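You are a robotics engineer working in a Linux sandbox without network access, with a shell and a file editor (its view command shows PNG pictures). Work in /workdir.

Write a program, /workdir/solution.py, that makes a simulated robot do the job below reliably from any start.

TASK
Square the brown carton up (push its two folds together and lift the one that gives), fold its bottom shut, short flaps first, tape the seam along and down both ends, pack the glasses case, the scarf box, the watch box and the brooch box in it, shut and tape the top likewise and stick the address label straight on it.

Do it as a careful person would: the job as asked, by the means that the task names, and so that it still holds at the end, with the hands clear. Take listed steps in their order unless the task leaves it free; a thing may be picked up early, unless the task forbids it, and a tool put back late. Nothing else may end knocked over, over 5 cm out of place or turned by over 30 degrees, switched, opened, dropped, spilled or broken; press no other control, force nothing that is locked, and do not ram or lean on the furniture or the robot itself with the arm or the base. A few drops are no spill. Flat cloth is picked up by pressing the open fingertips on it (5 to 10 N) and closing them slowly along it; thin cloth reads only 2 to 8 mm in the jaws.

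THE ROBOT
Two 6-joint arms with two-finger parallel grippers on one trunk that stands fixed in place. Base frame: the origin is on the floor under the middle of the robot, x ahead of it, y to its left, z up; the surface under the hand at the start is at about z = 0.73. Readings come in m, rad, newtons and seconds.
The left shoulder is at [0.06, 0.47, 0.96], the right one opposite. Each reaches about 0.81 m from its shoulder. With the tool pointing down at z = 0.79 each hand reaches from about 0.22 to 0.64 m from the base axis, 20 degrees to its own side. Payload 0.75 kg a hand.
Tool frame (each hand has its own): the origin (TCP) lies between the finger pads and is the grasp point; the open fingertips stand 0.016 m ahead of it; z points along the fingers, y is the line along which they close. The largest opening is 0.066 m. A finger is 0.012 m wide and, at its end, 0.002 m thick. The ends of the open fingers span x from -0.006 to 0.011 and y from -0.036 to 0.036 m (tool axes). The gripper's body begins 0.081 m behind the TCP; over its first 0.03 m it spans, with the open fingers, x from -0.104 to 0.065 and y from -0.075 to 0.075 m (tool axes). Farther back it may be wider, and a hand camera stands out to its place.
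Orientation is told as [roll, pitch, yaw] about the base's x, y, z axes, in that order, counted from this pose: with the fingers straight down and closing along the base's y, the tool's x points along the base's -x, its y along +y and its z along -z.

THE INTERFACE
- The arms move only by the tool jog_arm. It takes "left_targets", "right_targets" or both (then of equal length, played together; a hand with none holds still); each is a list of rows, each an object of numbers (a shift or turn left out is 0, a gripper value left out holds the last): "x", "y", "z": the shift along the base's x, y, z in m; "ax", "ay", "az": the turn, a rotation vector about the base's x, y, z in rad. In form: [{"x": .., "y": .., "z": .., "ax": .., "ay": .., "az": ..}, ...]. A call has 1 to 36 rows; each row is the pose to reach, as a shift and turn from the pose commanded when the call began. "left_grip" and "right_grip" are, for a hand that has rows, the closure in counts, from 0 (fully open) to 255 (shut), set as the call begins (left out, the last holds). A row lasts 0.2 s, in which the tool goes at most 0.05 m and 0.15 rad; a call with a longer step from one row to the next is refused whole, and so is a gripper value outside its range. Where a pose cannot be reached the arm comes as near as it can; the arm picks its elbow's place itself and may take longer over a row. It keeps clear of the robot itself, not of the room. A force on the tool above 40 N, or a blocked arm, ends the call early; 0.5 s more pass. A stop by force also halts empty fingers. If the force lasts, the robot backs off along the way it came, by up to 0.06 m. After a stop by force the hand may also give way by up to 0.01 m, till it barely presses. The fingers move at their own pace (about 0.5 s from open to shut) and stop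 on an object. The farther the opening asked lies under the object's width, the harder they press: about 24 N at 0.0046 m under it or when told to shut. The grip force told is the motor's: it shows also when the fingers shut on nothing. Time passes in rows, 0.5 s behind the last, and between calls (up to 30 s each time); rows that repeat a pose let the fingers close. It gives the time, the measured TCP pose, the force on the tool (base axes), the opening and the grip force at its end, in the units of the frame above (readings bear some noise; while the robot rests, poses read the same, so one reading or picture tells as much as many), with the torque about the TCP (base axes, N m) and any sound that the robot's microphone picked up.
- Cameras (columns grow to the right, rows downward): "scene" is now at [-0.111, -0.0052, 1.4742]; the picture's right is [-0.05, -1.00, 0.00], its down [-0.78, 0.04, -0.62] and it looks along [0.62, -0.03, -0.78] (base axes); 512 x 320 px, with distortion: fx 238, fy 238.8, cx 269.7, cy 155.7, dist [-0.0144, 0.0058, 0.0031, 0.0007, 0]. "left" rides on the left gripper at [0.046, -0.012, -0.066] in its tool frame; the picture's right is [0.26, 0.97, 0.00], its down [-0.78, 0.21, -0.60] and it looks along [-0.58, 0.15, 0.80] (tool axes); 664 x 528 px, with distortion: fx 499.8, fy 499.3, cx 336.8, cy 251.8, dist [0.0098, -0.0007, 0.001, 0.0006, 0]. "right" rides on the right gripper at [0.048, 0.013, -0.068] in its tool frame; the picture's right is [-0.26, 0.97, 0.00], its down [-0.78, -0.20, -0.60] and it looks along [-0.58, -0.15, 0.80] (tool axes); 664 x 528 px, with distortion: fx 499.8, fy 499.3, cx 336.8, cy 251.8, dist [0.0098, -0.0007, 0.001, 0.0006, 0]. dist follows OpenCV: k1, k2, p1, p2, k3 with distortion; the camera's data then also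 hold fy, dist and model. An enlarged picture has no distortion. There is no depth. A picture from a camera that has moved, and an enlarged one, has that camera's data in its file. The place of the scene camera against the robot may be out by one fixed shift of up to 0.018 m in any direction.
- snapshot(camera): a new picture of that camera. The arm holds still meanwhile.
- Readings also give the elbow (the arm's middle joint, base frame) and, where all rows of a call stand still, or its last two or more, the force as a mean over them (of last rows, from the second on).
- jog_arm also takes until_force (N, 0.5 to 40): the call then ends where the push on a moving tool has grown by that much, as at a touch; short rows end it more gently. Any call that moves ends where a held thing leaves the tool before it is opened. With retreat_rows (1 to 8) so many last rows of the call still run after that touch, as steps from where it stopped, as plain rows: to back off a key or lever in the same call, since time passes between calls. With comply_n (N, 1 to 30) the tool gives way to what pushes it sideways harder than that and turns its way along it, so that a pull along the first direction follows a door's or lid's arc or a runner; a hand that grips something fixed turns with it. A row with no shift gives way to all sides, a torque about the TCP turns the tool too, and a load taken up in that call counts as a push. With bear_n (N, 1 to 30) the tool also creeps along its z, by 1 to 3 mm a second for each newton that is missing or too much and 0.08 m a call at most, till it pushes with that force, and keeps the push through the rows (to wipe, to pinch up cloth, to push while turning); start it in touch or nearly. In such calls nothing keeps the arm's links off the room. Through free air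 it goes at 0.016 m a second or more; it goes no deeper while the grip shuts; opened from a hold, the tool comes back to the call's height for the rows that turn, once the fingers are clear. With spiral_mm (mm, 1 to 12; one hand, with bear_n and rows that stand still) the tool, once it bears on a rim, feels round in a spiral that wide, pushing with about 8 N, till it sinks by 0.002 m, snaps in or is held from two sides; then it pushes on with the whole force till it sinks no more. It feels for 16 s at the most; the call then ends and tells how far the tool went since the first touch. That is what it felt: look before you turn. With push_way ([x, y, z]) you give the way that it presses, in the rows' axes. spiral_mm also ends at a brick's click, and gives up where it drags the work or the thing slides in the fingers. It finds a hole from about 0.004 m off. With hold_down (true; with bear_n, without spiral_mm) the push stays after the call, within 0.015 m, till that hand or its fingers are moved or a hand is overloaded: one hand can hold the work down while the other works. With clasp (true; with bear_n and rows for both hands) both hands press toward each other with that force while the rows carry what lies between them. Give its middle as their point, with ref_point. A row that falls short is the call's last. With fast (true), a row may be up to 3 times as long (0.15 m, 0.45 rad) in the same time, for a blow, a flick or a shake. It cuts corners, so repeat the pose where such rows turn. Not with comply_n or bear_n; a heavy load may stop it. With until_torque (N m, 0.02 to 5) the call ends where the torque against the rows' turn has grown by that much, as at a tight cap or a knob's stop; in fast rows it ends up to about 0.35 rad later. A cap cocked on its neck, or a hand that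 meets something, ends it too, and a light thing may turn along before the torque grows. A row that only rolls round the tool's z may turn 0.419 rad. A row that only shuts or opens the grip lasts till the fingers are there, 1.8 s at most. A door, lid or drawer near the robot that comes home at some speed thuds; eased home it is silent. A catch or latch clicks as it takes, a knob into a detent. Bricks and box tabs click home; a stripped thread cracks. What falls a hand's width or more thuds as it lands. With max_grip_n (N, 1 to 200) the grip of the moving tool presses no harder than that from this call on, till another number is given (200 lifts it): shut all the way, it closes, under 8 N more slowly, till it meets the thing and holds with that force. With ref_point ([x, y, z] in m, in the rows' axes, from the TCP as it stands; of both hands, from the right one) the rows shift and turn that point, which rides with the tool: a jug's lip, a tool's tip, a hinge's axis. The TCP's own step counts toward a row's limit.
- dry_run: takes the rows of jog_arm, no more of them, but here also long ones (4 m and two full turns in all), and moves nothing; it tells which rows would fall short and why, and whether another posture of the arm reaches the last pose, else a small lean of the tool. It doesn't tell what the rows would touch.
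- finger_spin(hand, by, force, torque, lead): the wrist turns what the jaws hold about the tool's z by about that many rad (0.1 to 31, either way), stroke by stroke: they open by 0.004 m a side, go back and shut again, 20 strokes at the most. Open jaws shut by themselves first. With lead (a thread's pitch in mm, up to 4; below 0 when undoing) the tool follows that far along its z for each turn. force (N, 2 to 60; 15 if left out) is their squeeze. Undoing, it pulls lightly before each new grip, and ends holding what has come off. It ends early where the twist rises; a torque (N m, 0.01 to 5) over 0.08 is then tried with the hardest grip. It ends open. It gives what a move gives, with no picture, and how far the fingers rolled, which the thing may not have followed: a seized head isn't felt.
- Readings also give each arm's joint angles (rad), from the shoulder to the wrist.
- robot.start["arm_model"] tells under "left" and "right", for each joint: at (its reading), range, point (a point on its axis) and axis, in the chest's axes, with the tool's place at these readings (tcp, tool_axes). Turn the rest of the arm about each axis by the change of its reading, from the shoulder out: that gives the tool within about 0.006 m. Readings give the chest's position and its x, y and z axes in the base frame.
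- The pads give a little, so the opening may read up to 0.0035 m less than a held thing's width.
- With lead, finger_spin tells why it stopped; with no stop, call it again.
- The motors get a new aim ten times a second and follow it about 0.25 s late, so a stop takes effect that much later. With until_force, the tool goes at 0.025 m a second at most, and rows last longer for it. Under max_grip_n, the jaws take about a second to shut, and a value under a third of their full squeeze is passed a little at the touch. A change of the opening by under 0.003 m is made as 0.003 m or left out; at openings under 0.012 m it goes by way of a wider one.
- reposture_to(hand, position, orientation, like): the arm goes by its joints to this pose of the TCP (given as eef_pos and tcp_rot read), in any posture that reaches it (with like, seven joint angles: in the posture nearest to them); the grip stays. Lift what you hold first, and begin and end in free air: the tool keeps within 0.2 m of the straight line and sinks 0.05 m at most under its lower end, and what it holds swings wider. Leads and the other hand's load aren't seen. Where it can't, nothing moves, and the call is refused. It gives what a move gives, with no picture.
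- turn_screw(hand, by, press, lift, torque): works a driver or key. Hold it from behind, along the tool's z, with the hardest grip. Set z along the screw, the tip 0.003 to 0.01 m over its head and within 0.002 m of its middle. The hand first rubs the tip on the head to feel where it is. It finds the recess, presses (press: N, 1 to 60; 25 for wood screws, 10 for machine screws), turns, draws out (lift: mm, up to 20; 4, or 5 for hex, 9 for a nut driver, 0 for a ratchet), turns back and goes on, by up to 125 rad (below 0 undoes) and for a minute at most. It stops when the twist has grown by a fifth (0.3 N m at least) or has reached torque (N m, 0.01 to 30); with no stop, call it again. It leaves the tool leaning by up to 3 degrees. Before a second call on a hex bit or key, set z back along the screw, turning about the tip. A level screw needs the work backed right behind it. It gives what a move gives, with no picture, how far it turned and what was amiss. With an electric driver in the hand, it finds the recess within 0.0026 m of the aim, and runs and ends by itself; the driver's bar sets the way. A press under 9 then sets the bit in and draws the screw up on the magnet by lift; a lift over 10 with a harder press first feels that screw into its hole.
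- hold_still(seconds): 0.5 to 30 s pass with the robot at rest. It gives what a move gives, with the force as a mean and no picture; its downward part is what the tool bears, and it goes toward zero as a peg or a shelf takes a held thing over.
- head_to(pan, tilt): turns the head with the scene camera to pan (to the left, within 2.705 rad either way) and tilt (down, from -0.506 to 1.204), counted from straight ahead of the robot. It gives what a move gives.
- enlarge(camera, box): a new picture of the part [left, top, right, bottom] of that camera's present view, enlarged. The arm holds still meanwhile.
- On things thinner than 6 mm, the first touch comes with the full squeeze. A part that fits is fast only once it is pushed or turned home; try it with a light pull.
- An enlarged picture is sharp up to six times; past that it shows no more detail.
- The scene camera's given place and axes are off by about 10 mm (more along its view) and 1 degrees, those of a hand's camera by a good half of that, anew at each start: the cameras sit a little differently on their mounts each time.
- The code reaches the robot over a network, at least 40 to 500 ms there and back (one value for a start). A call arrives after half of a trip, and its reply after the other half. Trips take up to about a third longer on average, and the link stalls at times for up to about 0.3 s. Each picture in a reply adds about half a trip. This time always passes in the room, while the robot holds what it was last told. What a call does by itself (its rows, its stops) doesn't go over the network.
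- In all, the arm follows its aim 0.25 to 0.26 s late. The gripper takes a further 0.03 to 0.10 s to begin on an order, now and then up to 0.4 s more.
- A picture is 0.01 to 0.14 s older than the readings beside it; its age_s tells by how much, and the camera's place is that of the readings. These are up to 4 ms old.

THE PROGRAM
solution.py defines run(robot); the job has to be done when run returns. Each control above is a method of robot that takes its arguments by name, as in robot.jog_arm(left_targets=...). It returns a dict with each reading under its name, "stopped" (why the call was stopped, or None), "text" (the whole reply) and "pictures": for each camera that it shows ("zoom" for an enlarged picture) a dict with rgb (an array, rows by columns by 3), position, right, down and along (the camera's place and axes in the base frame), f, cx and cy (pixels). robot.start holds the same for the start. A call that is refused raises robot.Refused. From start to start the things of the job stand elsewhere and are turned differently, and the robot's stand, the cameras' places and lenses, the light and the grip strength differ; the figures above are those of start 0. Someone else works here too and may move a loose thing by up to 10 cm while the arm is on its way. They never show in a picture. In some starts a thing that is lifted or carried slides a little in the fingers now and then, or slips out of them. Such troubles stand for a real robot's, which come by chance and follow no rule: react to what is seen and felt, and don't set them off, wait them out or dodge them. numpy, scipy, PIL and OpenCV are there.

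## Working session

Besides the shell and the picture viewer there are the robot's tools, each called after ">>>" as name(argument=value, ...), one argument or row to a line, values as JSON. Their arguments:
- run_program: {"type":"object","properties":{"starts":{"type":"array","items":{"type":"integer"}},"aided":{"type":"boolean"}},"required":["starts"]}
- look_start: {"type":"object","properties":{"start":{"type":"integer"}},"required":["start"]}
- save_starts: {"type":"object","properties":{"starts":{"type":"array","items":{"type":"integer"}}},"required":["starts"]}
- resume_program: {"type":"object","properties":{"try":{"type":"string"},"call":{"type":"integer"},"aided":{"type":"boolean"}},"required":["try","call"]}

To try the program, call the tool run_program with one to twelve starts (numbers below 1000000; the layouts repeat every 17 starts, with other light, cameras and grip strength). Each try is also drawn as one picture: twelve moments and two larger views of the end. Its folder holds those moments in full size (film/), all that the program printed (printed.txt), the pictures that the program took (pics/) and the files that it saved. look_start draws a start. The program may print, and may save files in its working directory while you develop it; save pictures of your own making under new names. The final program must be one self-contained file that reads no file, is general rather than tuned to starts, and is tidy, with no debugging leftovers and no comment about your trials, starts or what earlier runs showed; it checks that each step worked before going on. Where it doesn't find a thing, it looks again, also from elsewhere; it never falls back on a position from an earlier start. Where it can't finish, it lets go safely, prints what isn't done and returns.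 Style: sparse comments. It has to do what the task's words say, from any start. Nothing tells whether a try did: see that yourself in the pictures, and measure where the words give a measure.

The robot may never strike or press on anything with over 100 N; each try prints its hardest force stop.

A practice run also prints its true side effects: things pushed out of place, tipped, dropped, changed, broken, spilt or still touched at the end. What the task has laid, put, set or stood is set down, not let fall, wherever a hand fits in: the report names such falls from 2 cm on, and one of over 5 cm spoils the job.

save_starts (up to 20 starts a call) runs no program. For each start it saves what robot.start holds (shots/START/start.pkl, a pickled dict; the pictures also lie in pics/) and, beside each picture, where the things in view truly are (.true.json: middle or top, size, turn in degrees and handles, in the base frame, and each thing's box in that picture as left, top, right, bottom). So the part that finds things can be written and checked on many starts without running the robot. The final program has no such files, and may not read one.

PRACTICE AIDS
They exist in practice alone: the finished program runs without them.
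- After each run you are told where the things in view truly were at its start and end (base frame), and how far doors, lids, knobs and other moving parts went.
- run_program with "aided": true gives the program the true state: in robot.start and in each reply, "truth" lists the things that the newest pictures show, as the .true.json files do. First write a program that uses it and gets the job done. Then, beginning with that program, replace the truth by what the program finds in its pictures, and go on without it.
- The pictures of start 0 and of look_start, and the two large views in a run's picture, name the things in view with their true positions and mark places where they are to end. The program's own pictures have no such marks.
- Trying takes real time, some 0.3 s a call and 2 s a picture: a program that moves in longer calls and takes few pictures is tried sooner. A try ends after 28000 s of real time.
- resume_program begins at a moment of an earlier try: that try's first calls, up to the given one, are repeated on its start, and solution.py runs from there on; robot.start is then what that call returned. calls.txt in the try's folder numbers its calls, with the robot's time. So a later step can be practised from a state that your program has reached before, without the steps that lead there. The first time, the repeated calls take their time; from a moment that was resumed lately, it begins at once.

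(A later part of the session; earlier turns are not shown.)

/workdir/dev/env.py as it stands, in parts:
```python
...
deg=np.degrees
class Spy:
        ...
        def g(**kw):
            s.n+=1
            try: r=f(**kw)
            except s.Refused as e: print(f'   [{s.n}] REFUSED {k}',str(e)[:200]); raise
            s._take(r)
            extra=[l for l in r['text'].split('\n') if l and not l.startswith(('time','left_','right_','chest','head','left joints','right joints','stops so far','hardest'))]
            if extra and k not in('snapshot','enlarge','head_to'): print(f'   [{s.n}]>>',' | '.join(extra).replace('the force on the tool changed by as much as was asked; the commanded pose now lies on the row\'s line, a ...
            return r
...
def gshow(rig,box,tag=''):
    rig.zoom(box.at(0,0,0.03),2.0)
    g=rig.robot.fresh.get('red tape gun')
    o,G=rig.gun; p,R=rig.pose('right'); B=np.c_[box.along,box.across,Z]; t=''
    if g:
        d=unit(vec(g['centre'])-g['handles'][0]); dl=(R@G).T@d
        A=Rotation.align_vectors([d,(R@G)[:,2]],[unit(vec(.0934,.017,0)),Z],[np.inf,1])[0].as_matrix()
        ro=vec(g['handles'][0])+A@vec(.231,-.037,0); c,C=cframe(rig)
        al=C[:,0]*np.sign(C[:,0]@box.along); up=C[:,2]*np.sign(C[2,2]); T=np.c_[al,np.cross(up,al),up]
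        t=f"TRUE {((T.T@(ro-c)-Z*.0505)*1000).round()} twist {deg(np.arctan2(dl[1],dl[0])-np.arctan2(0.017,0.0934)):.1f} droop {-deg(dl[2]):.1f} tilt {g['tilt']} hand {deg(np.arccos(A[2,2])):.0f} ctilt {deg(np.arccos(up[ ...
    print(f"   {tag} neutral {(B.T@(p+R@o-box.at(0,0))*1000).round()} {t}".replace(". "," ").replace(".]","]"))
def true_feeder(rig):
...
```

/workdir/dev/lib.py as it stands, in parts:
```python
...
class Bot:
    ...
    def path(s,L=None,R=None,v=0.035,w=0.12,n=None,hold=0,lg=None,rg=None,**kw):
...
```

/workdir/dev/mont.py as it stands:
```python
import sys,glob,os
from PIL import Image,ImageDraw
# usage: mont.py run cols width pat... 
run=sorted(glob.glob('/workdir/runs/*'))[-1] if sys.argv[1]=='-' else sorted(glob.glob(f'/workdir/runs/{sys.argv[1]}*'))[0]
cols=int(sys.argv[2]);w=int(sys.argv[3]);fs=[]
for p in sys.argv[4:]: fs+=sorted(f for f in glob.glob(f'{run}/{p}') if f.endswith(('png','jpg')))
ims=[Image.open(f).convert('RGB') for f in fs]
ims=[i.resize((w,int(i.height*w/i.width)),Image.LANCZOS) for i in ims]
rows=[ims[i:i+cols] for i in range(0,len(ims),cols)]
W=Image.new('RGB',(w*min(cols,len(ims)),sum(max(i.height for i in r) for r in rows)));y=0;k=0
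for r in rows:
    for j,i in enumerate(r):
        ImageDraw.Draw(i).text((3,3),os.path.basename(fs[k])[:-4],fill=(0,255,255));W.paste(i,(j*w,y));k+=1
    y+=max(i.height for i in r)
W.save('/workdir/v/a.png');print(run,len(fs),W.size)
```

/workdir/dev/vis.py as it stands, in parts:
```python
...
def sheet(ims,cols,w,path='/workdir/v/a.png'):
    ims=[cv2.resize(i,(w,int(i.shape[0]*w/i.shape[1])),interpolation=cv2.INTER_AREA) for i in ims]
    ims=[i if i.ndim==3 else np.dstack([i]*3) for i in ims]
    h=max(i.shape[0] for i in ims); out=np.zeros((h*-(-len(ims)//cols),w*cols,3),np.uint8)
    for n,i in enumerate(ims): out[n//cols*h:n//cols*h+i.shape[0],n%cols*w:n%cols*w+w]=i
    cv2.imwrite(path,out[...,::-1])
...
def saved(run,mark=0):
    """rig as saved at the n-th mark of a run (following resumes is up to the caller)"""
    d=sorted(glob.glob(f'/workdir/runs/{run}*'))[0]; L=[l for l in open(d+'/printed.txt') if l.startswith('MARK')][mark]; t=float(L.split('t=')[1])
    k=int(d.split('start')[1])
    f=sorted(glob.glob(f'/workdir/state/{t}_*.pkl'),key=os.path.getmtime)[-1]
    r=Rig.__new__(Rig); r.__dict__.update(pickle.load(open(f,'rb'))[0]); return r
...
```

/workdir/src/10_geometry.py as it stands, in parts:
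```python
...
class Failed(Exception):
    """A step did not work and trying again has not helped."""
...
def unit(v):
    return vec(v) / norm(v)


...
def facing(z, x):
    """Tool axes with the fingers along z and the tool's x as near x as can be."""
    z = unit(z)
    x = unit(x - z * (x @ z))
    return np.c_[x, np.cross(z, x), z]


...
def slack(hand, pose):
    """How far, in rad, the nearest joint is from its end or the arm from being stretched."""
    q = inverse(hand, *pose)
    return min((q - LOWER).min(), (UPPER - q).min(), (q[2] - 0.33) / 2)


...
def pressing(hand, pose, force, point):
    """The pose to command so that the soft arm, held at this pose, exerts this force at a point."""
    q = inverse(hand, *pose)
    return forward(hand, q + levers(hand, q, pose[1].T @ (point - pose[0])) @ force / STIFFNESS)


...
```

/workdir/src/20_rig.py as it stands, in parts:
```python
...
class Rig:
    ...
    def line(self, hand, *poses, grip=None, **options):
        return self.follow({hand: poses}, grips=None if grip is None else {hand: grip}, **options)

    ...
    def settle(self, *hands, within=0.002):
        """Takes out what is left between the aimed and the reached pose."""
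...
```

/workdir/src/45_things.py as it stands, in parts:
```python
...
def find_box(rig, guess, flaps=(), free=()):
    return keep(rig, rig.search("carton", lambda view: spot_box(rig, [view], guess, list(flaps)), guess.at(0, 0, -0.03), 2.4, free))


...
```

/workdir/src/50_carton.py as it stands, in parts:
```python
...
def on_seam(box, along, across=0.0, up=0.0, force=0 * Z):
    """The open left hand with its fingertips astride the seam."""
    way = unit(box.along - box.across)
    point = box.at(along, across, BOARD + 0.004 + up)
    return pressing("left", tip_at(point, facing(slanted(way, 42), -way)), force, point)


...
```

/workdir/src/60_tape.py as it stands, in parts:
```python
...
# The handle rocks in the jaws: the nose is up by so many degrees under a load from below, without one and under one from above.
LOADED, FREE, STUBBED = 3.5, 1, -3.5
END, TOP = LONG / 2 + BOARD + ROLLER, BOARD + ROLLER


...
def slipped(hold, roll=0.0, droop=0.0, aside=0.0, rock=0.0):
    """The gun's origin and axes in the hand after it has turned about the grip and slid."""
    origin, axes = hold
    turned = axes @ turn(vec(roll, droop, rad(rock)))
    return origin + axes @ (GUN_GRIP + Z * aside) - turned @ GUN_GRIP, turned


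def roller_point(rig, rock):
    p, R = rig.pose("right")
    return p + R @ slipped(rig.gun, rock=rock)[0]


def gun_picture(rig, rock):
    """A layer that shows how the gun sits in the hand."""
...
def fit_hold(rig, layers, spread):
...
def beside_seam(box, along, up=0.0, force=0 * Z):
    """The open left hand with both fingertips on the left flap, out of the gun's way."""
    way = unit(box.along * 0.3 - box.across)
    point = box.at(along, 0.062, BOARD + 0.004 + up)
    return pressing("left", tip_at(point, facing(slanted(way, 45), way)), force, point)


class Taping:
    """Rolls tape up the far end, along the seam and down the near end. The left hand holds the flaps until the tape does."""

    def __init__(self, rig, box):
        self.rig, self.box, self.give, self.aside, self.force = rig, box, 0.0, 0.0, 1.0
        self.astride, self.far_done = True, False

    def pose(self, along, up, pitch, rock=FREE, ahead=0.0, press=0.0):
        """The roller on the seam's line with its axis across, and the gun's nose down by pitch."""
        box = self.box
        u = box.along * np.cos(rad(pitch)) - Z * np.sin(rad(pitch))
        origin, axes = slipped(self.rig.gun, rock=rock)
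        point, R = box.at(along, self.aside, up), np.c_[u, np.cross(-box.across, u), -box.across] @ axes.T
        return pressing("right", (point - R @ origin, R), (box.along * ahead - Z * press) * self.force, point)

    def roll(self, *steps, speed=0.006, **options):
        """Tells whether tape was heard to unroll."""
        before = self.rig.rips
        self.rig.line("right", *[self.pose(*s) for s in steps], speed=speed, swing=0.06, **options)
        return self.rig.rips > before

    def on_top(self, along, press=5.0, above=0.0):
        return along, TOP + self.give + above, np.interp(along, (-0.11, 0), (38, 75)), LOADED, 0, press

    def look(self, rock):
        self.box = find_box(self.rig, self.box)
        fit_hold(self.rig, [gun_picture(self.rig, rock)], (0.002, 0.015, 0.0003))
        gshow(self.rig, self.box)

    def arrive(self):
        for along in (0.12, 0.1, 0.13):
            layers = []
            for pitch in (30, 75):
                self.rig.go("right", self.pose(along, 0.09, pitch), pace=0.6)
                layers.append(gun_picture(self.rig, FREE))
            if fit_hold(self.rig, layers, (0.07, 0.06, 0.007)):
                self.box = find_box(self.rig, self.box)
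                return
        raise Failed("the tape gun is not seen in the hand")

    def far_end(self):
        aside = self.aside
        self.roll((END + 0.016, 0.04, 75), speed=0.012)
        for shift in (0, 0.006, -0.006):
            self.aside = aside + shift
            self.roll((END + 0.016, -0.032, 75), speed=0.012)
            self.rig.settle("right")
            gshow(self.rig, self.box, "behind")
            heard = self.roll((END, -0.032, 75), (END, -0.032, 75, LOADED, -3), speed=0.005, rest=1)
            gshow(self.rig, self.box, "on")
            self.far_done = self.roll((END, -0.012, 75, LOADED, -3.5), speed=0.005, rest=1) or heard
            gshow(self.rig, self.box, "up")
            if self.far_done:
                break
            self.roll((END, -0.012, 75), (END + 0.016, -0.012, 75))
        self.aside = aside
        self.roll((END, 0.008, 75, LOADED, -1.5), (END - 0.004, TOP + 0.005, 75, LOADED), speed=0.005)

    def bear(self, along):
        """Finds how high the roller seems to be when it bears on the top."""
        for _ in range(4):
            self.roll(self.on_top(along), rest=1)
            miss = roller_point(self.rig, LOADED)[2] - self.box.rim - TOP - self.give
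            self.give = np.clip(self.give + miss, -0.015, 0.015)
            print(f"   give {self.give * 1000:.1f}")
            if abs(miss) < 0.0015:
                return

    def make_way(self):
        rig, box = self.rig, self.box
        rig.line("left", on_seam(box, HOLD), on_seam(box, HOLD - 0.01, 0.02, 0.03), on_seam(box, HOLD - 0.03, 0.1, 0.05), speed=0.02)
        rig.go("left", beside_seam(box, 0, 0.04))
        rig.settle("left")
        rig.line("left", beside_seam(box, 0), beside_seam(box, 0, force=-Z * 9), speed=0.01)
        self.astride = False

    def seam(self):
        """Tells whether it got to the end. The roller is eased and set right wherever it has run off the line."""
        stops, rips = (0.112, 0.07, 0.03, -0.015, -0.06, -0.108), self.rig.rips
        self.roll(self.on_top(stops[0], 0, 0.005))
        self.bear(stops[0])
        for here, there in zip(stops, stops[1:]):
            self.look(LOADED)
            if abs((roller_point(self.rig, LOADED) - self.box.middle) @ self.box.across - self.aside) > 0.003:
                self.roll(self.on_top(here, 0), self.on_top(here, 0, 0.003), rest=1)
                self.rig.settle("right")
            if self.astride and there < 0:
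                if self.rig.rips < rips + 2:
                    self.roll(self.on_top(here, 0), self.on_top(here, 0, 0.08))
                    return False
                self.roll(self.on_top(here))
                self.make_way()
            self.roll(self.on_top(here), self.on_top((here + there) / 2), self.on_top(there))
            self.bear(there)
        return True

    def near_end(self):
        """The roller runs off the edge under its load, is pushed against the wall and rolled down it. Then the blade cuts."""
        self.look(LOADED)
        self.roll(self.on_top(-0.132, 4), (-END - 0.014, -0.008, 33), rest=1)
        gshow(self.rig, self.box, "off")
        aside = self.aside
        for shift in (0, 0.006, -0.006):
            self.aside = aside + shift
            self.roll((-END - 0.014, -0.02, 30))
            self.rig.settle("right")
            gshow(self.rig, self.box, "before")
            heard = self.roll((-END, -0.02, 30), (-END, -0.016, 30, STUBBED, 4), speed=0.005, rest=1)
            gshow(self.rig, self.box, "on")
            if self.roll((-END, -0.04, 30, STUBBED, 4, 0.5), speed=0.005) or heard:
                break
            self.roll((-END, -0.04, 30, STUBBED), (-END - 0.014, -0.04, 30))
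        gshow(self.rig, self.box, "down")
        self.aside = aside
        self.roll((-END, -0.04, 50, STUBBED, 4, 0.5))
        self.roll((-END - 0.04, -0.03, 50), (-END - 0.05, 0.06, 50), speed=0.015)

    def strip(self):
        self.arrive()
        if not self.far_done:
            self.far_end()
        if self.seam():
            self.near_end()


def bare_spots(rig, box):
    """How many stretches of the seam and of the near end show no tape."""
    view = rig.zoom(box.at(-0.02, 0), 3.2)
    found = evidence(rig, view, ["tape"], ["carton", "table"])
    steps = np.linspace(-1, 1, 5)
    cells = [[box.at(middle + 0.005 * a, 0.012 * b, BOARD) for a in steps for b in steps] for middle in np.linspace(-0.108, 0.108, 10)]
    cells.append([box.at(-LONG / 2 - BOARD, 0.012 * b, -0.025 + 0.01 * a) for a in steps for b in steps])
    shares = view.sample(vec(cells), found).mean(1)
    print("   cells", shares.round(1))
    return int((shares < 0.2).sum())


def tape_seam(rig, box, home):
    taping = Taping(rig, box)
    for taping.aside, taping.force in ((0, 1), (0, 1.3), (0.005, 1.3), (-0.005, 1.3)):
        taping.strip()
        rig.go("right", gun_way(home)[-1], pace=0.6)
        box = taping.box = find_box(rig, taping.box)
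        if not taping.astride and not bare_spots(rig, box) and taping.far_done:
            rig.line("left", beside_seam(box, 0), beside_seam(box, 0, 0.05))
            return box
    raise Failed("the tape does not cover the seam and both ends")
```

>>> resume_program(
  try="077_start1",
  call=135,
  aided=true,
)

```text
start 1: the program ran to its end; ended at 839 s after 294 calls; force stops 0; side effects: carton back bottom is still touched; tape gun is still touched; picture: runs/081_start1/film.png
truly, at the start (base frame, m): brown carton middle [0.437, -0.145, 0.732], turned -90.0 degrees; glasses case middle [0.403, 0.105, 0.748], turned -89.0 degrees; brown carton inside top [0.392, -0.145, 0.818], turned -90.0 degrees; scarf box middle [0.487, 0.105, 0.745], turned -92.0 degrees; watch box middle [0.303, 0.233, 0.75], turned -132.0 degrees; brooch box middle [0.282, 0.145, 0.744], turned -100.0 degrees; address label middle [0.6, 0.115, 0.805], turned -90.0 degrees; brown carton back bottom flap middle [0.343, -0.315, 0.742], turned to 0.0 degrees (shut 90.0, open 0.0); brown carton back wall middle [0.437, -0.315, 0.742], turned to 178.0 degrees (shut 90.0, open 0.0); brown carton front bottom flap middle [0.343, -0.145, 0.732], turned to 0.0 degrees (shut 90.0, open 0.0); brown carton left bottom flap middle [0.347, -0.11, 0.739], turned to 0.0 degrees (shut 90.0, open 0.0); brown carton left wall middle [0.437, -0.11, 0.739], turned to 2.0 degrees (shut 90.0, open 0.0); brown carton back top flap middle [0.531, -0.315, 0.742], turned to 0.0 degrees (shut 90.0, open 0.0); brown carton front top flap middle [0.531, -0.145, 0.732], turned to 0.0 degrees (shut 90.0, open 0.0); brown carton left top flap middle [0.527, -0.11, 0.739], turned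 to 0.0 degrees (shut 90.0, open 0.0); red tape gun middle [0.451, -0.566, 0.759], turned 10.0 degrees
truly, at the end (base frame, m): brown carton middle [0.366, -0.266, 0.866], turned -24.0 degrees; glasses case middle [0.403, 0.105, 0.748], turned -89.0 degrees; brown carton inside top [0.402, -0.187, 0.911], turned -24.0 degrees; scarf box middle [0.487, 0.105, 0.745], turned -92.0 degrees; watch box middle [0.303, 0.233, 0.75], turned -132.0 degrees; brooch box middle [0.282, 0.145, 0.744], turned -100.0 degrees; address label middle [0.6, 0.115, 0.805], turned -90.0 degrees; brown carton back bottom flap middle [0.414, -0.145, 0.917], turned to 90.3 degrees (shut 90.0, open 0.0); brown carton back wall middle [0.432, -0.105, 0.866], turned to 88.1 degrees (shut 90.0, open 0.0); red tape gun middle [0.541, -0.546, 0.913], turned 10.0 degrees; brown carton left bottom flap middle [0.328, -0.152, 0.913], turned to 90.6 degrees (shut 90.0, open 0.0); brown carton right bottom flap middle [0.47, -0.219, 0.913], turned to 90.1 degrees (shut 90.0, open 0.0); brown carton front bottom flap middle [0.384, -0.227, 0.917], turned to 90.2 degrees (shut 90.0, open 0.0); brown carton left wall middle [0.288, -0.136, 0.866], turned to 91.9 degrees (shut 90.0, open 0.0); brown carton back top flap middle [0.433, -0.103, 0.773], turned to -2.7 degrees (shut 90.0, open 0.0); brown carton right wall middle [0.511, -0.235, 0.866], turned to 91.9 degrees (shut 90.0, open 0.0)
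truly, parts that move: brown carton back bottom flap turns from 90 (shut) to 0 (open) degrees: 0 at the start, 0 to 90.3 on the way, 90.3 at the end; brown carton back wall turns from 90 (shut) to 0 (open) degrees: 178 at the start, 87.9 to 178 on the way, 88.1 at the end; brown carton front bottom flap turns from 90 (shut) to 0 (open) degrees: 0 at the start, 0 to 90.3 on the way, 90.2 at the end; brown carton left bottom flap turns from 90 (shut) to 0 (open) degrees: 0 at the start, 0 to 90.6 on the way, 90.6 at the end; brown carton left wall turns from 90 (shut) to 0 (open) degrees: 2 at the start, 2 to 92.1 on the way, 91.9 at the end; brown carton back top flap turns from 90 (shut) to 0 (open) degrees: 0 at the start, -6.5 to 0 on the way, -2.7 at the end; brown carton front top flap turns from 90 (shut) to 0 (open) degrees: 0 at the start, 0 to 8.3 on the way, 2.4 at the end; brown carton left top flap turns from 90 (shut) to 0 (open) degrees: 0 at the start, 0 to 0 on the way, -0 at the end
ore neutral [-154    5  -22] TRUE [-173  -19  -33] twist -3.7 droop -8.4 tilt 95 hand 87 ctilt 0
   on neutral [-124    3   -6] TRUE [-148  -27  -19] twist -4.2 droop -9.9 tilt 97 hand 87 ctilt 0
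   before neutral [-154   13  -24] TRUE [-174  -17  -34] twist -3.3 droop -10.0 tilt 96 hand 86 ctilt 0
   [357]>> heard: rip
   on neutral [-124   10   -5] TRUE [-148  -20  -18] twist -4.4 droop -9.7 tilt 97 hand 88 ctilt 0
   [359]>> heard: rip
   down neutral [-124    9  -28] TRUE [-147  -23  -42] twist -4.2 droop -10.1 tilt 97 hand 87 ctilt 0
   [361]>> heard: snap
   cells [-1.   0.3  1.   1.   1.   1.   1.   1.   1.   1.   1. ]
   hold [2.  1.1] 2.6 match 0.86 0.57
   [374]>> heard: rip
   give 3.9
   give 3.6
   hold [-0.   0.2] -0.1 match 0.82 0.54
    neutral [97 -5 19] TRUE [ 94 -17  18] twist -1.2 droop -3.3 tilt 89 hand 87 ctilt 0
   [379]>> heard: rip
   give 4.0
   hold [-0. -0.] -0.1 match 0.80 0.51
    neutral [ 63 -10  19] TRUE [ 56 -19  18] twist -1.7 droop -2.9 tilt 89 hand 87 ctilt 0
   [386]>> heard: rip
   give 3.7
   hold [-0.  0.] -0.1 match 0.81 0.48
    neutral [ 22 -12  19] TRUE [ 18 -23  17] twist -1.2 droop -3.3 tilt 89 hand 86 ctilt 0
   [395]>> heard: rip, rip
   give 4.5
   hold [-0.  -0.8] -0.1 match 0.78 0.39
    neutral [-24 -12  19] TRUE [-27 -21  17] twist -0.9 droop -2.7 tilt 90 hand 86 ctilt 0
   give 1.3
   give 1.3
   hold [ 0.  -0.3] 0.1 match 0.76 0.13
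   hold [-0.  -1.4] 0.3 match 0.77 0.12
    neutral [-70  -8  13] TRUE [-61 -28  16] twist 3.6 droop -6.2 tilt 89 hand 85 ctilt 0
   give -1.0
   give -1.6
   hold [ 0.  -1.5] 0.1 match 0.62 0.52
   hold [ 0.2 -4.8] 1.3 match 0.70 0.50
    neutral [-104  -30    8] TRUE [-105  -32   14] twist 3.3 droop -1.2 tilt 90 hand 84 ctilt 0
   [414]>> heard: snap
   off neutral [-152    0   -5] TRUE [-168   -9  -16] twist -2.7 droop -3.4 tilt 97 hand 90 ctilt 0
   before neutral [-154   -4  -25] TRUE [-167  -14  -35] twist -2.5 droop -3.6 tilt 96 hand 89 ctilt 0
   [419]>> heard: rip
   on neutral [-126   -9  -11] TRUE [-144  -23  -26] twist -4.1 droop -4.7 tilt 98 hand 89 ctilt 0
   [421]>> heard: rip
   down neutral [-126   -9  -32] TRUE [-144  -23  -47] twist -4.3 droop -4.8 tilt 98 hand 89 ctilt 0
   [423]>> heard: snap
   cells [-1.   0.3  1.   1.   1.   1.   1.   1.   1.   1.   1. ]
FAILED in tape the tape does not cover the seam and both ends ['tape:39', 'tape_seam:256']
failed: c=[ 0.399 -0.185  0.866] long=[-0.92  0.4   0.  ] up=[-0.  0. -1.] wall 92 B 91 90 90 90 T ? ? ? -3
```

```bash
cd /workdir && head -78 runs/081_start1/printed.txt | cut -c1-120 | sed 's/ ctilt 0//; s/neutral/n/'; grep -n cells runs/081_start1/printed.txt;  python dev/mont.py 081_start1 2 600 "pics/$(ls runs/081_start1/pics | grep png | tail -2 | head -1)" film/$(ls runs/081_start1/film | tail -1)
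```

```text
resumed, mismatch 0.2
   hold [-4.5 -3.1] 15.2 match 0.93 0.59
   behind n [151   1 -33] TRUE [156   3 -34] twist 0.2 droop 0.0 tilt 89 hand 90
   on n [119   2 -33] TRUE [132   5 -32] twist 2.8 droop 0.2 tilt 89 hand 90
   [149]>> heard: rip
   up n [116   3 -16] TRUE [132   6 -16] twist 3.4 droop -0.1 tilt 89 hand 90
   [153]>> heard: rip
   give -6.0
   [154]>> heard: rip
   give -13.9
   give -15.0
   give -15.0
   hold [-0.  -0.4] 0.0 match 0.90 0.50
    n [116 -16 -10] TRUE [134 -13 -10] twist 3.9 droop 0.3 tilt 86 hand 87
   [161]>> heard: rip
   [164]>> heard: rip, rip, rip
   give -15.0
   give -15.0
   give -15.0
   give -15.0
   hold [-0.  -0.4] 0.0 match 0.80 0.41
    n [ 99 -10 -16] TRUE [132  -6 -12] twist 8.5 droop 0.5 tilt 83 hand 86
   [173]>> heard: rip
   give 1.3
   give 1.3
   hold [-0.   0.5] 0.0 match 0.89 0.36
    n [ 34 -11  16] TRUE [39 -8 16] twist 1.0 droop 0.8 tilt 87 hand 89
   [182]>> heard: rip
   give -2.1
   give -2.5
   hold [-0.  -3.2] 0.1 match 0.85 0.32
    n [-21 -17  13] TRUE [-10 -21  17] twist 3.3 droop -2.6 tilt 81 hand 83
   give -5.1
   give -5.4
   hold [-0.  -0.7] 0.0 match 0.99 0.11
   hold [ 0.  -6.9] -0.1 match 0.99 0.09
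    n [-58  -9   5] TRUE [-46 -21  16] twist 4.4 droop -5.5 tilt 80 hand 83
   [211]>> heard: snap
   give -8.3
   give -8.4
   hold [-0.  -0.2] -0.1 match 0.76 0.50
    n [-104  -12   -0] TRUE [-101  -25   13] twist 4.7 droop -6.2 tilt 79 hand 84
   off n [-154   -5  -20] TRUE [-171  -11  -26] twist -3.2 droop -3.2 tilt 88 hand 89
   before n [-153   -0  -22] TRUE [-168   -8  -29] twist -3.3 droop -3.9 tilt 88 hand 88
   on n [-125   -3   -5] TRUE [-141  -13  -14] twist -3.5 droop -4.4 tilt 89 hand 89
   before n [-152    6  -23] TRUE [-170   -8  -30] twist -3.3 droop -5.3 tilt 89 hand 88
   [231]>> heard: rip
   on n [-124    4   -6] TRUE [-144  -12  -16] twist -4.0 droop -6.0 tilt 90 hand 89
   down n [-123    2  -29] TRUE [-144  -21  -39] twist -4.0 droop -8.0 tilt 90 hand 88
   [235]>> heard: snap
   cells [-1.  -1.  -1.  -1.  -1.  -0.6  1.   1.   1.   1.  -0.2]
   hold [-0.1  1.4] 2.0 match 0.90 0.55
   [247]>> heard: rip
   give 1.1
   give 1.8
   hold [-0.   0.1] -0.0 match 0.83 0.53
    n [99  1 17] TRUE [99 -9 17] twist -0.6 droop -2.5 tilt 90 hand 88
   [253]>> heard: rip
   give 1.4
   hold [0.  0.3] -0.1 match 0.80 0.49
    n [63 -4 17] TRUE [ 62 -10  17] twist -0.4 droop -1.9 tilt 90 hand 88
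   [260]>> heard: rip, rip
   give 1.9
   hold [-0.   0.2] -0.0 match 0.80 0.47
    n [25 -6 17] TRUE [ 23 -13  17] twist -0.5 droop -2.0 tilt 90 hand 87
   [266]>> heard: rip, rip, rip
   give 1.4
   hold [-0.  -0.1] 0.0 match 0.83 0.36
    n [-24  -6  16] TRUE [-24 -11  16] twist 0.0 droop -1.7 tilt 90 hand 87
   [272]>> heard: rip
   give -2.0
   give -2.5
   hold [-0.  -0.7] 0.1 match 0.73 0.12
   hold [-0.  -2.3] 0.4 match 0.75 0.11
    n [-68  -3   9] TRUE [-59 -17  15] twist 3.7 droop -5.0 tilt 89 hand 85
   give -4.5
   give -4.5
   hold [ 0. -1.] 0.1 match 0.64 0.50
51:   cells [-1.  -1.  -1.  -1.  -1.  -0.6  1.   1.   1.   1.  -0.2]
88:   cells [-1.  -1.   0.7  1.   1.   1.   1.   1.   1.   1.   1. ]
131:   cells [-1.   0.3  1.   1.   1.   1.   1.   1.   1.   1.   1. ]
168:   cells [-1.   0.3  1.   1.   1.   1.   1.   1.   1.   1.   1. ]
/workdir/runs/081_start1 2 (1200, 375)
```

View /workdir/v/a.png

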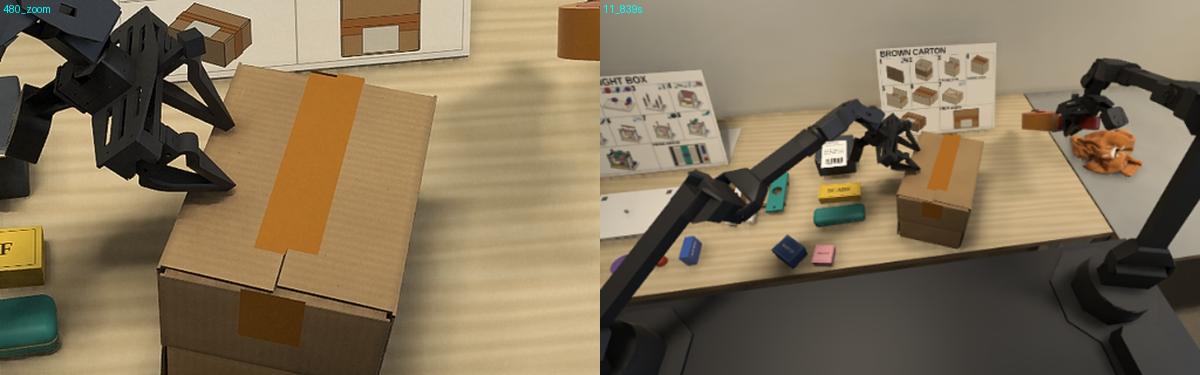

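```bash
cd /workdir && python - <<'E'
import sys; sys.path.insert(0,'dev')
from dry import *
fs=sorted(glob.glob('runs/081_start1/pics/*_zoom.json')); r=saved('077_start1',1); out=[]
for f in fs:
    j=json.load(open(f))
    if abs(j['f']/238/ (j['cx']*0+1))>0 : out.append((os.path.basename(f)[:-5],round(j['f'])))
import collections; c=collections.Counter(x[1] for x in out); print(c)
names=[n for n,f in out if c[f]<=6 and c[f]>=4]; print(names)
sheet([cv2.imread(f'runs/081_start1/pics/{n}.png')[...,::-1] for n in names[:4]],4,480)
r.gun=slipped(r.gun,droop=rad(-3))
for rim in (HIGH_RIM,LOW_RIM):
  for xy in ((.41,-.176),(.385,-.155),(.415,-.185)):
    b=Box(xy,rad(-22),rim); t=Taping(r,b)
    print(rim,xy,[[round(slack('right',t.pose(a,TOP,p)),2) for a in (.14,0,-.06,-.125)] for p in (65,75,82)],[round(slack('right',t.pose(-.15,-.02,p)),2) for p in (10,20,30,45)])
E
```

```text
Counter({509: 47, 610: 13, 611: 12, 613: 7, 913: 6, 915: 4, 817: 4, 908: 3, 918: 3, 920: 3, 914: 2, 912: 2, 917: 2, 921: 2, 919: 1, 922: 1, 916: 1, 909: 1, 911: 1, 560: 1})
['172_zoom', '193_zoom', '217_zoom', '255_zoom', '282_zoom', '285_zoom', '306_zoom', '344_zoom', '361_zoom', '415_zoom', '419_zoom', '432_zoom', '439_zoom', '480_zoom']
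0.9169999999999999 (0.41, -0.176) [[np.float64(0.57), np.float64(0.44), np.float64(0.46), np.float64(0.54)], [np.float64(0.52), np.float64(0.6), np.float64(0.55), np.float64(0.53)], [np.float64(0.44), np.float64(0.66), np.float64(0.64), np.float64(0.58)]] [np.float64(0.78), np.float64(0.87), np.float64(0.88), np.float64(0.79)]
0.9169999999999999 (0.385, -0.155) [[np.float64(0.52), np.float64(0.44), np.float64(0.49), np.float64(0.6)], [np.float64(0.56), np.float64(0.56), np.float64(0.53), np.float64(0.55)], [np.float64(0.49), np.float64(0.67), np.float64(0.61), np.float64(0.56)]] [np.float64(0.76), np.float64(0.81), np.float64(0.82), np.float64(0.83)]
0.9169999999999999 (0.415, -0.185) [[np.float64(0.58), np.float64(0.44), np.float64(0.45), np.float64(0.53)], [np.float64(0.52), np.float64(0.61), np.float64(0.55), np.float64(0.53)], [np.float64(0.43), np.float64(0.66), np.float64(0.66), np.float64(0.59)]] [np.float64(0.79), np.float64(0.89), np.float64(0.9), np.float64(0.78)]
0.833 (0.41, -0.176) [[np.float64(0.34), np.float64(0.15), np.float64(0.18), np.float64(0.31)], [np.float64(0.58), np.float64(0.35), np.float64(0.27), np.float64(0.25)], [np.float64(0.57), np.float64(0.5), np.float64(0.4), np.float64(0.31)]] [np.float64(0.61), np.float64(0.79), np.float64(0.92), np.float64(0.72)]
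0.833 (0.385, -0.155) [[np.float64(0.28), np.float64(0.15), np.float64(0.23), np.float64(0.38)], [np.float64(0.52), np.float64(0.3), np.float64(0.25), np.float64(0.27)], [np.float64(0.61), np.float64(0.44), np.float64(0.34), np.float64(0.28)]] [np.float64(0.56), np.float64(0.74), np.float64(0.87), np.float64(0.77)]
0.833 (0.415, -0.185) [[np.float64(0.36), np.float64(0.16), np.float64(0.17), np.float64(0.29)], [np.float64(0.6), np.float64(0.37), np.float64(0.28), np.float64(0.24)], [np.float64(0.56), np.float64(0.52), np.float64(0.41), np.float64(0.32)]] [np.float64(0.63), np.float64(0.81), np.float64(0.89), np.float64(0.7)]
```

View /workdir/v/a.png

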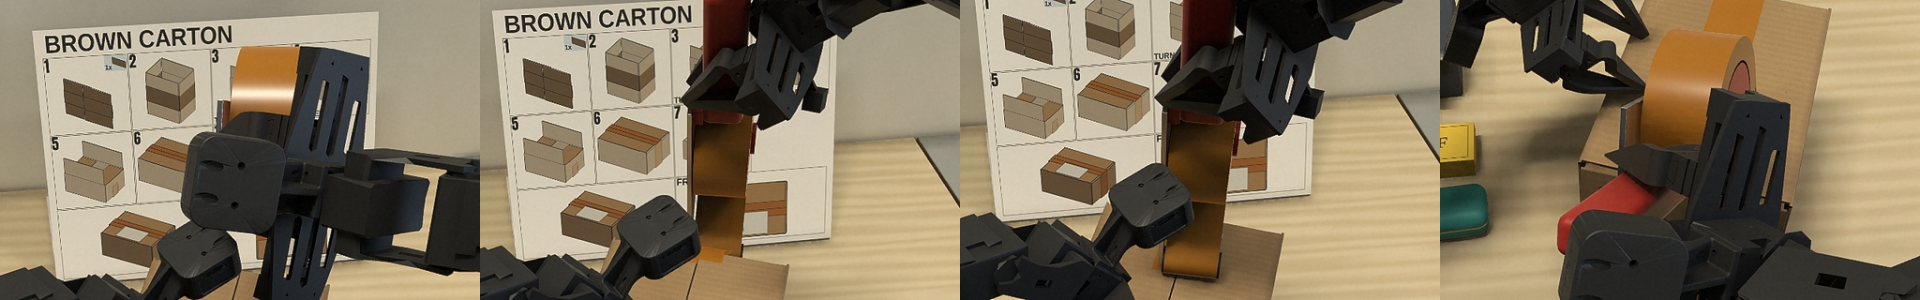

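```bash
cd /workdir
python - <<'E'
s=open('src/60_tape.py').read()
a=s.index('class Taping'); b=s.index('def bare_spots')
s=s[:a]+'''class Taping:
    """Rolls tape up the far end, along the seam and down the near end. The left hand holds the flaps until the tape does."""

    def __init__(self, rig, box):
        self.rig, self.box, self.aside, self.force = rig, box, 0.0, 1.0
        self.give, self.lead, self.astride, self.far_done = 0.0, 0.0, True, False

    def pose(self, along, up, pitch, rock=FREE, ahead=0.0, press=0.0):
        """The roller on the seam's line and the gun's nose down by pitch. It leans so that its load holds it against the gripper."""
        box = self.box
        push = (box.along * ahead - Z * press) * self.force
        axis = unit(0.012 * push - box.across)
        gun = facing(axis, box.along * np.cos(rad(pitch)) - Z * np.sin(rad(pitch)))
        origin, axes = slipped(self.rig.gun, rock=rock)
        point, R = box.at(along, self.aside, up), gun @ axes.T
        return pressing("right", (point - R @ origin, R), push, point)

    def roll(self, *steps, speed=0.006, **options):
        """Tells whether tape was heard to unroll."""
        before = self.rig.rips
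        self.rig.line("right", *[self.pose(*s) for s in steps], speed=speed, swing=0.06, **options)
        return self.rig.rips > before

    def where(self, rock):
        return (roller_point(self.rig, rock) - self.box.at(0, 0)) @ rz(self.box.yaw)

    def on_top(self, along, press=5.0, above=0.0, ahead=0.0):
        return along + self.lead, TOP + self.give + above, STEEP, LOADED, ahead, press

    def look(self, rock):
        self.box = find_box(self.rig, self.box)
        fit_hold(self.rig, [gun_picture(self.rig, rock)], (0.002, 0.025, 0.0003))
        gshow(self.rig, self.box)

    def arrive(self):
        for along in (0.12, 0.1, 0.13):
            layers = []
            for pitch in (SHALLOW, STEEP):
                self.rig.go("right", self.pose(along, 0.09, pitch), pace=0.6)
                layers.append(gun_picture(self.rig, FREE))
            if fit_hold(self.rig, layers, (0.07, 0.06, 0.007)):
                self.box = find_box(self.rig, self.box)
                return
        raise Failed("the tape gun is not seen in the hand")

    def far_end(self):
        aside = self.aside
        self.roll((END + 0.014, 0.04, STEEP), speed=0.012)
        for shift in (0, 0.006, -0.006):
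            self.aside = aside + shift
            self.roll((END + 0.014, -0.033, STEEP), speed=0.012)
            self.rig.settle("right")
            heard = self.roll((END - 0.006, -0.033, STEEP), (END - 0.006, -0.033, STEEP, LOADED, -3), speed=0.005, rest=1)
            gshow(self.rig, self.box, "on")
            self.far_done |= self.roll((END - 0.006, -0.01, STEEP, LOADED, -3), speed=0.005, rest=1) or heard
            gshow(self.rig, self.box, "up")
            if self.far_done or shift < 0:
                break
            self.roll((END, -0.01, STEEP), (END + 0.014, -0.01, STEEP))
        self.aside, self.lead = aside, np.clip(self.where(LOADED)[0] - END, -0.02, 0.005)
        print("   lead", self.lead)
        self.roll(self.on_top(END - 0.002, 0, -0.009, -3), self.on_top(END - 0.012, 1, 0, -2), self.on_top(0.108, 3, 0, -1.5),
                  self.on_top(0.095), speed=0.005)

    def bear(self, along):
        """Finds how high the roller seems to be when it bears on the top."""
        for _ in range(3):
            self.roll(self.on_top(along), rest=1)
            miss = self.where(LOADED)[2] - TOP - self.give
            self.give = np.clip(self.give + miss, -0.012, 0.012)
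            print(f"   give {self.give * 1000:.1f}")
            if abs(miss) < 0.0015:
                return

    def make_way(self):
        rig, box = self.rig, self.box
        rig.line("left", on_seam(box, HOLD), on_seam(box, HOLD - 0.01, 0.02, 0.03), on_seam(box, HOLD - 0.03, 0.1, 0.05), speed=0.02)
        rig.go("left", beside_seam(box, 0.02, 0.04))
        rig.settle("left")
        rig.line("left", beside_seam(box, 0.02), beside_seam(box, 0.02, force=-Z * 9), speed=0.01)
        self.astride = False

    def seam(self):
        """Tells whether it got to the end. The roller is eased and set right wherever it has run off the line."""
        stops, rips = (0.095, 0.04, -0.02, -0.075, -0.13), self.rig.rips
        for here, there in zip(stops, stops[1:]):
            self.bear(here)
            self.look(LOADED)
            if abs(self.where(LOADED)[1] - self.aside) > 0.004:
                self.roll(self.on_top(here, 0), self.on_top(here, 0, 0.003), rest=1)
                self.rig.settle("right")
                self.roll(self.on_top(here, 0), self.on_top(here))
            if self.astride and there < 0:
                if self.rig.rips == rips:
                    self.roll(self.on_top(here, 0), self.on_top(here, 0, 0.08))
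                    return False
                self.make_way()
            self.roll(self.on_top(there))
        return True

    def near_end(self):
        """The roller runs off the edge, is pushed against the wall and rolled down it. Then the blade cuts."""
        gshow(self.rig, self.box, "edge")
        self.roll((-END - 0.008 + self.lead, 0.008, STEEP, LOADED))
        self.rig.settle("right")
        self.look(LOADED)
        self.roll((-END - 0.012, 0, SHALLOW), speed=0.012)
        aside = self.aside
        for shift in (0, 0.006, -0.006):
            self.aside = aside + shift
            self.roll((-END - 0.012, -0.016, SHALLOW))
            self.rig.settle("right")
            gshow(self.rig, self.box, "before")
            heard = self.roll((-END, -0.016, SHALLOW), (-END, -0.012, SHALLOW, STUBBED, 3.5), speed=0.005, rest=1)
            gshow(self.rig, self.box, "on")
            if self.roll((-END, -0.04, SHALLOW, STUBBED, 3.5, 0.5), speed=0.005) or heard or shift < 0:
                break
            self.roll((-END, -0.04, SHALLOW, STUBBED), (-END - 0.012, -0.04, SHALLOW))
        gshow(self.rig, self.box, "down")
        self.aside = aside
        self.roll((-END, -0.04, 52, STUBBED, 3.5, 0.5))
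        self.roll((-END - 0.04, -0.03, 52), (-END - 0.05, 0.06, 52), speed=0.015)

    def strip(self):
        self.arrive()
        self.far_end()
        if self.seam():
            self.near_end()


'''+s[b:]
s=s.replace("LOADED, FREE, STUBBED = 3.5, 1, -3.5\n","LOADED, FREE, STUBBED = 3.5, 1, -3.5\nSTEEP, SHALLOW = 75, 28\n")
s=s.replace("beside_seam(box, 0), beside_seam(box, 0, 0.05))\n            return","beside_seam(box, 0.02), beside_seam(box, 0.02, 0.05))\n            return")
s=s.replace("((0, 1), (0, 1.3), (0.005, 1.3), (-0.005, 1.3))","((0, 1), (0, 1.3), (0.005, 1.3), (-0.005, 1.3))[:1]")
open('src/60_tape.py','w').write(s)
s=open('dev/env.py').read()
s=s.replace("ro=vec(g['handles'][0])+A@vec(.231,-.037,0)","ro=vec(g['handles'][0])+A@vec(.234,-.032,0)").replace(" ctilt {deg(np.arccos(up[2])):.0f}","").replace("{tag} neutral {","{tag} n {")
open('dev/env.py','w').write(s)
E
```

```text
(no output)
```

>>> resume_program(
  try="077_start1",
  call=135,
  aided=true,
)

```text
start 1: the program ran to its end; ended at 453 s after 82 calls; force stops 0; side effects: none; picture: runs/082_start1/film.png
truly, at the start (base frame, m): brown carton middle [0.437, -0.145, 0.732], turned -90.0 degrees; glasses case middle [0.403, 0.105, 0.748], turned -89.0 degrees; brown carton inside top [0.392, -0.145, 0.818], turned -90.0 degrees; scarf box middle [0.487, 0.105, 0.745], turned -92.0 degrees; watch box middle [0.303, 0.233, 0.75], turned -132.0 degrees; brooch box middle [0.282, 0.145, 0.744], turned -100.0 degrees; address label middle [0.6, 0.115, 0.805], turned -90.0 degrees; brown carton back bottom flap middle [0.343, -0.315, 0.742], turned to 0.0 degrees (shut 90.0, open 0.0); brown carton back wall middle [0.437, -0.315, 0.742], turned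 to 178.0 degrees (shut 90.0, open 0.0); brown carton front bottom flap middle [0.343, -0.145, 0.732], turned to 0.0 degrees (shut 90.0, open 0.0); brown carton left bottom flap middle [0.347, -0.11, 0.739], turned to 0.0 degrees (shut 90.0, open 0.0); brown carton left wall middle [0.437, -0.11, 0.739], turned to 2.0 degrees (shut 90.0, open 0.0); brown carton back top flap middle [0.531, -0.315, 0.742], turned to 0.0 degrees (shut 90.0, open 0.0); brown carton front top flap middle [0.531, -0.145, 0.732], turned to 0.0 degrees (shut 90.0, open 0.0); brown carton left top flap middle [0.527, -0.11, 0.739], turned to 0.0 degrees (shut 90.0, open 0.0); red tape gun middle [0.451, -0.566, 0.759], turned 10.0 degrees
truly, at the end (base frame, m): brown carton middle [0.38, -0.259, 0.866], turned -23.0 degrees; glasses case middle [0.403, 0.105, 0.748], turned -89.0 degrees; brown carton inside top [0.414, -0.18, 0.911], turned -23.0 degrees; scarf box middle [0.487, 0.105, 0.745], turned -92.0 degrees; watch box middle [0.303, 0.233, 0.75], turned -132.0 degrees; brooch box middle [0.282, 0.145, 0.744], turned -100.0 degrees; address label middle [0.6, 0.115, 0.805], turned -90.0 degrees; battery pack middle [0.342, 0.49, 0.753], turned -86.0 degrees; purple turntable middle [0.332, 0.655, 0.739], turned -90.0 degrees; red tape gun middle [0.463, -0.554, 0.759], turned 10.0 degrees; side rail middle [0.517, 0.512, 0.747], turned -90.0 degrees; side rail middle [0.517, 0.462, 0.747], turned -90.0 degrees; light bar middle [0.517, 0.411, 0.752], turned 0.0 degrees; bar rest middle [0.517, 0.4, 0.736], turned -90.0 degrees; light bar middle [0.517, 0.359, 0.752], turned 0.0 degrees; orange t-shirt middle [0.54, -0.809, 0.76], its own corners (two of the hem, then the upper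 outer ends) [[0.554, -0.843, 0.737], [0.557, -0.816, 0.731], [0.625, -0.751, 0.731], [0.439, -0.837, 0.731]], the middle of its top edge [0.522, -0.765, 0.732], 21% lying open
truly, parts that move: brown carton back bottom flap turns from 90 (shut) to 0 (open) degrees: 0 at the start, 0 to 90.3 on the way, 90.3 at the end; brown carton back wall turns from 90 (shut) to 0 (open) degrees: 178 at the start, 87.9 to 178 on the way, 87.9 at the end; brown carton front bottom flap turns from 90 (shut) to 0 (open) degrees: 0 at the start, 0 to 90.3 on the way, 90.2 at the end; brown carton left bottom flap turns from 90 (shut) to 0 (open) degrees: 0 at the start, 0 to 90.1 on the way, 90 at the end; brown carton left wall turns from 90 (shut) to 0 (open) degrees: 2 at the start, 2 to 92.1 on the way, 92.1 at the end; brown carton back top flap turns from 90 (shut) to 0 (open) degrees: 0 at the start, -2 to 0.1 on the way, -0.5 at the end; brown carton front top flap turns from 90 (shut) to 0 (open) degrees: 0 at the start, 0 to 4.1 on the way, 4 at the end; brown carton left top flap turns from 90 (shut) to 0 (open) degrees: 0 at the start, 0 to 0 on the way, 0 at the end
resumed, mismatch 0.2
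   hold [-4.8 -3. ] 15.0 match 0.94 0.60
   [147]>> heard: rip
   on n [117   4 -30] TRUE [136   5 -33] twist 2.8 droop -0.1 tilt 89 hand 90
   up n [116   3 -12] TRUE [137   6 -14] twist 3.3 droop 0.3 tilt 89 hand 90
   lead -0.008303180966445056
   [151]>> heard: rip, rip
   give 1.9
   give 1.8
   hold [-0.  -0.7] 0.1 match 0.93 0.53
    n [76 -5 17] TRUE [97 -2 15] twist 3.2 droop 0.9 tilt 91 hand 93
   [161]>> heard: rip
   give 2.2
   hold [-0.  -0.7] 0.0 match 0.92 0.42
    n [27 -9 17] TRUE [46 -5 15] twist 2.6 droop 0.6 tilt 91 hand 92
   [166]>> heard: rip
   [174]>> heard: rip, rip
   give 1.7
   hold [-0.  -0.4] -0.0 match 0.93 0.46
    n [-35  -7  17] TRUE [-17  -2  15] twist 2.9 droop 0.8 tilt 92 hand 93
   [182]>> heard: rip
   give 1.6
   hold [-0.   0.1] -0.1 match 0.92 0.42
    n [-92  -3  17] TRUE [-74   4  16] twist 2.8 droop 0.9 tilt 92 hand 94
   [187]>> heard: rip
   edge n [-153   -7   10] TRUE [-133   -1    8] twist 3.3 droop 0.8 tilt 91 hand 93
   hold [ 0.  -0.7] 0.2 match 0.85 0.26
    n [-161   -5    7] TRUE [-144    6    5] twist 2.9 droop 1.4 tilt 89 hand 90
   before n [-149    1  -19] TRUE [-142    5  -15] twist 0.3 droop 0.2 tilt 89 hand 90
   [198]>> heard: rip
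   on n [-133    2   -4] TRUE [-140  -32  -14] twist -4.3 droop -10.9 tilt 97 hand 88
   down n [-130   -1  -33] TRUE [-141  -38  -45] twist -4.8 droop -11.4 tilt 97 hand 88
   [202]>> heard: snap
   cells [1. 1. 1. 1. 1. 1. 1. 1. 1. 1. 1.]
taped: c=[0. 0. 0.] long=[1. 0. 0.] up=[0. 0. 1.] wall ? B ? ? ? ? T ? ? ? ?
MARK tape cpu 5 call 217 t=452.4
```

>>> resume_program(
  try="080_start7",
  call=143,
  aided=true,
)

```text
start 7: the program ran to its end; ended at 395 s after 76 calls; force stops 0; side effects: none; picture: runs/083_start7/film.png
truly, at the start (base frame, m): glasses case middle [0.357, 0.092, 0.748], turned -89.0 degrees; brown carton inside top [0.258, -0.192, 0.818], turned -76.0 degrees; scarf box middle [0.433, 0.111, 0.745], turned -85.0 degrees; watch box middle [0.274, 0.158, 0.75], turned 4.0 degrees; brooch box middle [0.34, 0.301, 0.744], turned -82.0 degrees; address label middle [0.531, 0.078, 0.805], turned -76.0 degrees; brown carton left top flap middle [0.38, -0.126, 0.739], turned to 0.0 degrees (shut 90.0, open 0.0); brown carton front top flap middle [0.392, -0.159, 0.732], turned to 0.0 degrees (shut 90.0, open 0.0); brown carton left wall middle [0.293, -0.148, 0.739], turned to 2.0 degrees (shut 90.0, open 0.0); label feeder middle [0.556, 0.084, 0.767], turned -76.0 degrees; phone bridge middle [0.467, 0.295, 0.747], turned -90.0 degrees; brown carton back top flap middle [0.433, -0.324, 0.742], turned to 0.0 degrees (shut 90.0, open 0.0); brown carton left bottom flap middle [0.205, -0.169, 0.739], turned to 0.0 degrees (shut 90.0, open 0.0); brown carton back wall middle [0.342, -0.347, 0.742], turned to 178.0 degrees (shut 90.0, open 0.0); brown carton front bottom flap middle [0.21, -0.204, 0.732], turned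 to 0.0 degrees (shut 90.0, open 0.0); light bar middle [0.467, 0.359, 0.752], turned 0.0 degrees
truly, at the end (base frame, m): brown carton middle [0.373, -0.252, 0.866], turned -23.0 degrees; glasses case middle [0.363, 0.098, 0.748], turned -84.0 degrees; brown carton inside top [0.407, -0.173, 0.911], turned -23.0 degrees; scarf box middle [0.433, 0.111, 0.745], turned -85.0 degrees; watch box middle [0.274, 0.158, 0.75], turned 4.0 degrees; brooch box middle [0.34, 0.301, 0.744], turned -82.0 degrees; address label middle [0.531, 0.078, 0.805], turned -76.0 degrees; battery pack middle [0.292, 0.49, 0.753], turned -86.0 degrees; side rail middle [0.467, 0.512, 0.747], turned -90.0 degrees; side rail middle [0.467, 0.462, 0.747], turned -90.0 degrees; purple turntable middle [0.282, 0.655, 0.739], turned -90.0 degrees; light bar middle [0.467, 0.411, 0.752], turned 0.0 degrees; red tape gun middle [0.426, -0.511, 0.759], turned 21.0 degrees; bar rest middle [0.467, 0.4, 0.736], turned -90.0 degrees; light bar middle [0.467, 0.359, 0.752], turned 0.0 degrees; orange t-shirt middle [0.49, -0.809, 0.76], its own corners (two of the hem, then the upper outer ends) [[0.503, -0.843, 0.737], [0.507, -0.816, 0.731], [0.575, -0.751, 0.731], [0.389, -0.837, 0.731]], the middle of its top edge [0.472, -0.765, 0.732], 21% lying open
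truly, parts that move: brown carton left top flap turns from 90 (shut) to 0 (open) degrees: 0 at the start, 0 to 0.6 on the way, 0.6 at the end; brown carton front top flap turns from 90 (shut) to 0 (open) degrees: 0 at the start, 0 to 4.5 on the way, 4 at the end; brown carton left wall turns from 90 (shut) to 0 (open) degrees: 2 at the start, 2 to 89.5 on the way, 89.5 at the end; brown carton back top flap turns from 90 (shut) to 0 (open) degrees: 0 at the start, -2.7 to 0.7 on the way, 0.5 at the end; brown carton left bottom flap turns from 90 (shut) to 0 (open) degrees: 0 at the start, 0 to 90.4 on the way, 90.4 at the end; brown carton back wall turns from 90 (shut) to 0 (open) degrees: 178 at the start, 90.5 to 178 on the way, 90.5 at the end; brown carton front bottom flap turns from 90 (shut) to 0 (open) degrees: 0 at the start, -1 to 90.3 on the way, 90.2 at the end; brown carton back bottom flap turns from 90 (shut) to 0 (open) degrees: 0.2 at the start, 0.2 to 90.3 on the way, 90.3 at the end
resumed, mismatch 0.2
   hold [-5.2 -2. ] 1.1 match 0.85 0.69
   [154]>> heard: rip
   on n [123  -4 -34] TRUE [137  -5 -37] twist 4.0 droop -0.7 tilt 91 hand 89
   [156]>> heard: rip
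   up n [119  -3 -14] TRUE [137   2 -18] twist 5.3 droop 1.7 tilt 93 hand 91
   lead -0.005286456162136466
   [158]>> heard: rip, rip
   give 4.3
   [160]>> heard: rip
   give 5.9
   give 5.7
   hold [0.  3.8] 0.1 match 0.84 0.64
    n [80  3 21] TRUE [86  1 17] twist 0.8 droop -0.7 tilt 98 hand 96
   [165]>> heard: rip, rip
   give 6.1
   hold [-0.   0.3] 0.0 match 0.85 0.55
    n [31 -6 21] TRUE [ 36 -10  16] twist 1.4 droop -1.3 tilt 94 hand 92
   [176]>> heard: rip, rip
   give 5.4
   hold [-0.  -0.4] 0.1 match 0.82 0.62
    n [-38  -8  21] TRUE [-28 -12  15] twist 0.7 droop -0.8 tilt 93 hand 92
   [183]>> heard: rip
   give 5.7
   hold [ 0.  -1.7] 0.1 match 0.81 0.56
    n [-85 -11  21] TRUE [-74 -11  16] twist 0.7 droop 0.1 tilt 93 hand 92
   [189]>> heard: rip
   [190]>> heard: rip
   edge n [-147   -9   14] TRUE [-136  -11    9] twist 0.5 droop -0.4 tilt 94 hand 92
   hold [-0. -1.] 0.1 match 0.72 0.44
    n [-159   -2    8] TRUE [-148   -1    3] twist 0.7 droop 0.7 tilt 92 hand 90
   before n [-151    1  -20] TRUE [-139    3  -20] twist -0.3 droop 0.7 tilt 95 hand 90
   [201]>> heard: rip
   on n [-131    2   -5] TRUE [-136   -8  -27] twist -8.3 droop -2.6 tilt 100 hand 90
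   [203]>> heard: rip
   down n [-130   -1  -33] TRUE [-136  -10  -55] twist -8.1 droop -2.5 tilt 100 hand 90
   [205]>> heard: snap
   cells [1. 1. 1. 1. 1. 1. 1. 1. 1. 1. 1.]
taped: c=[0. 0. 0.] long=[1. 0. 0.] up=[0. 0. 1.] wall ? B ? ? ? ? T ? ? ? ?
MARK tape cpu 4 call 219 t=395.4
```

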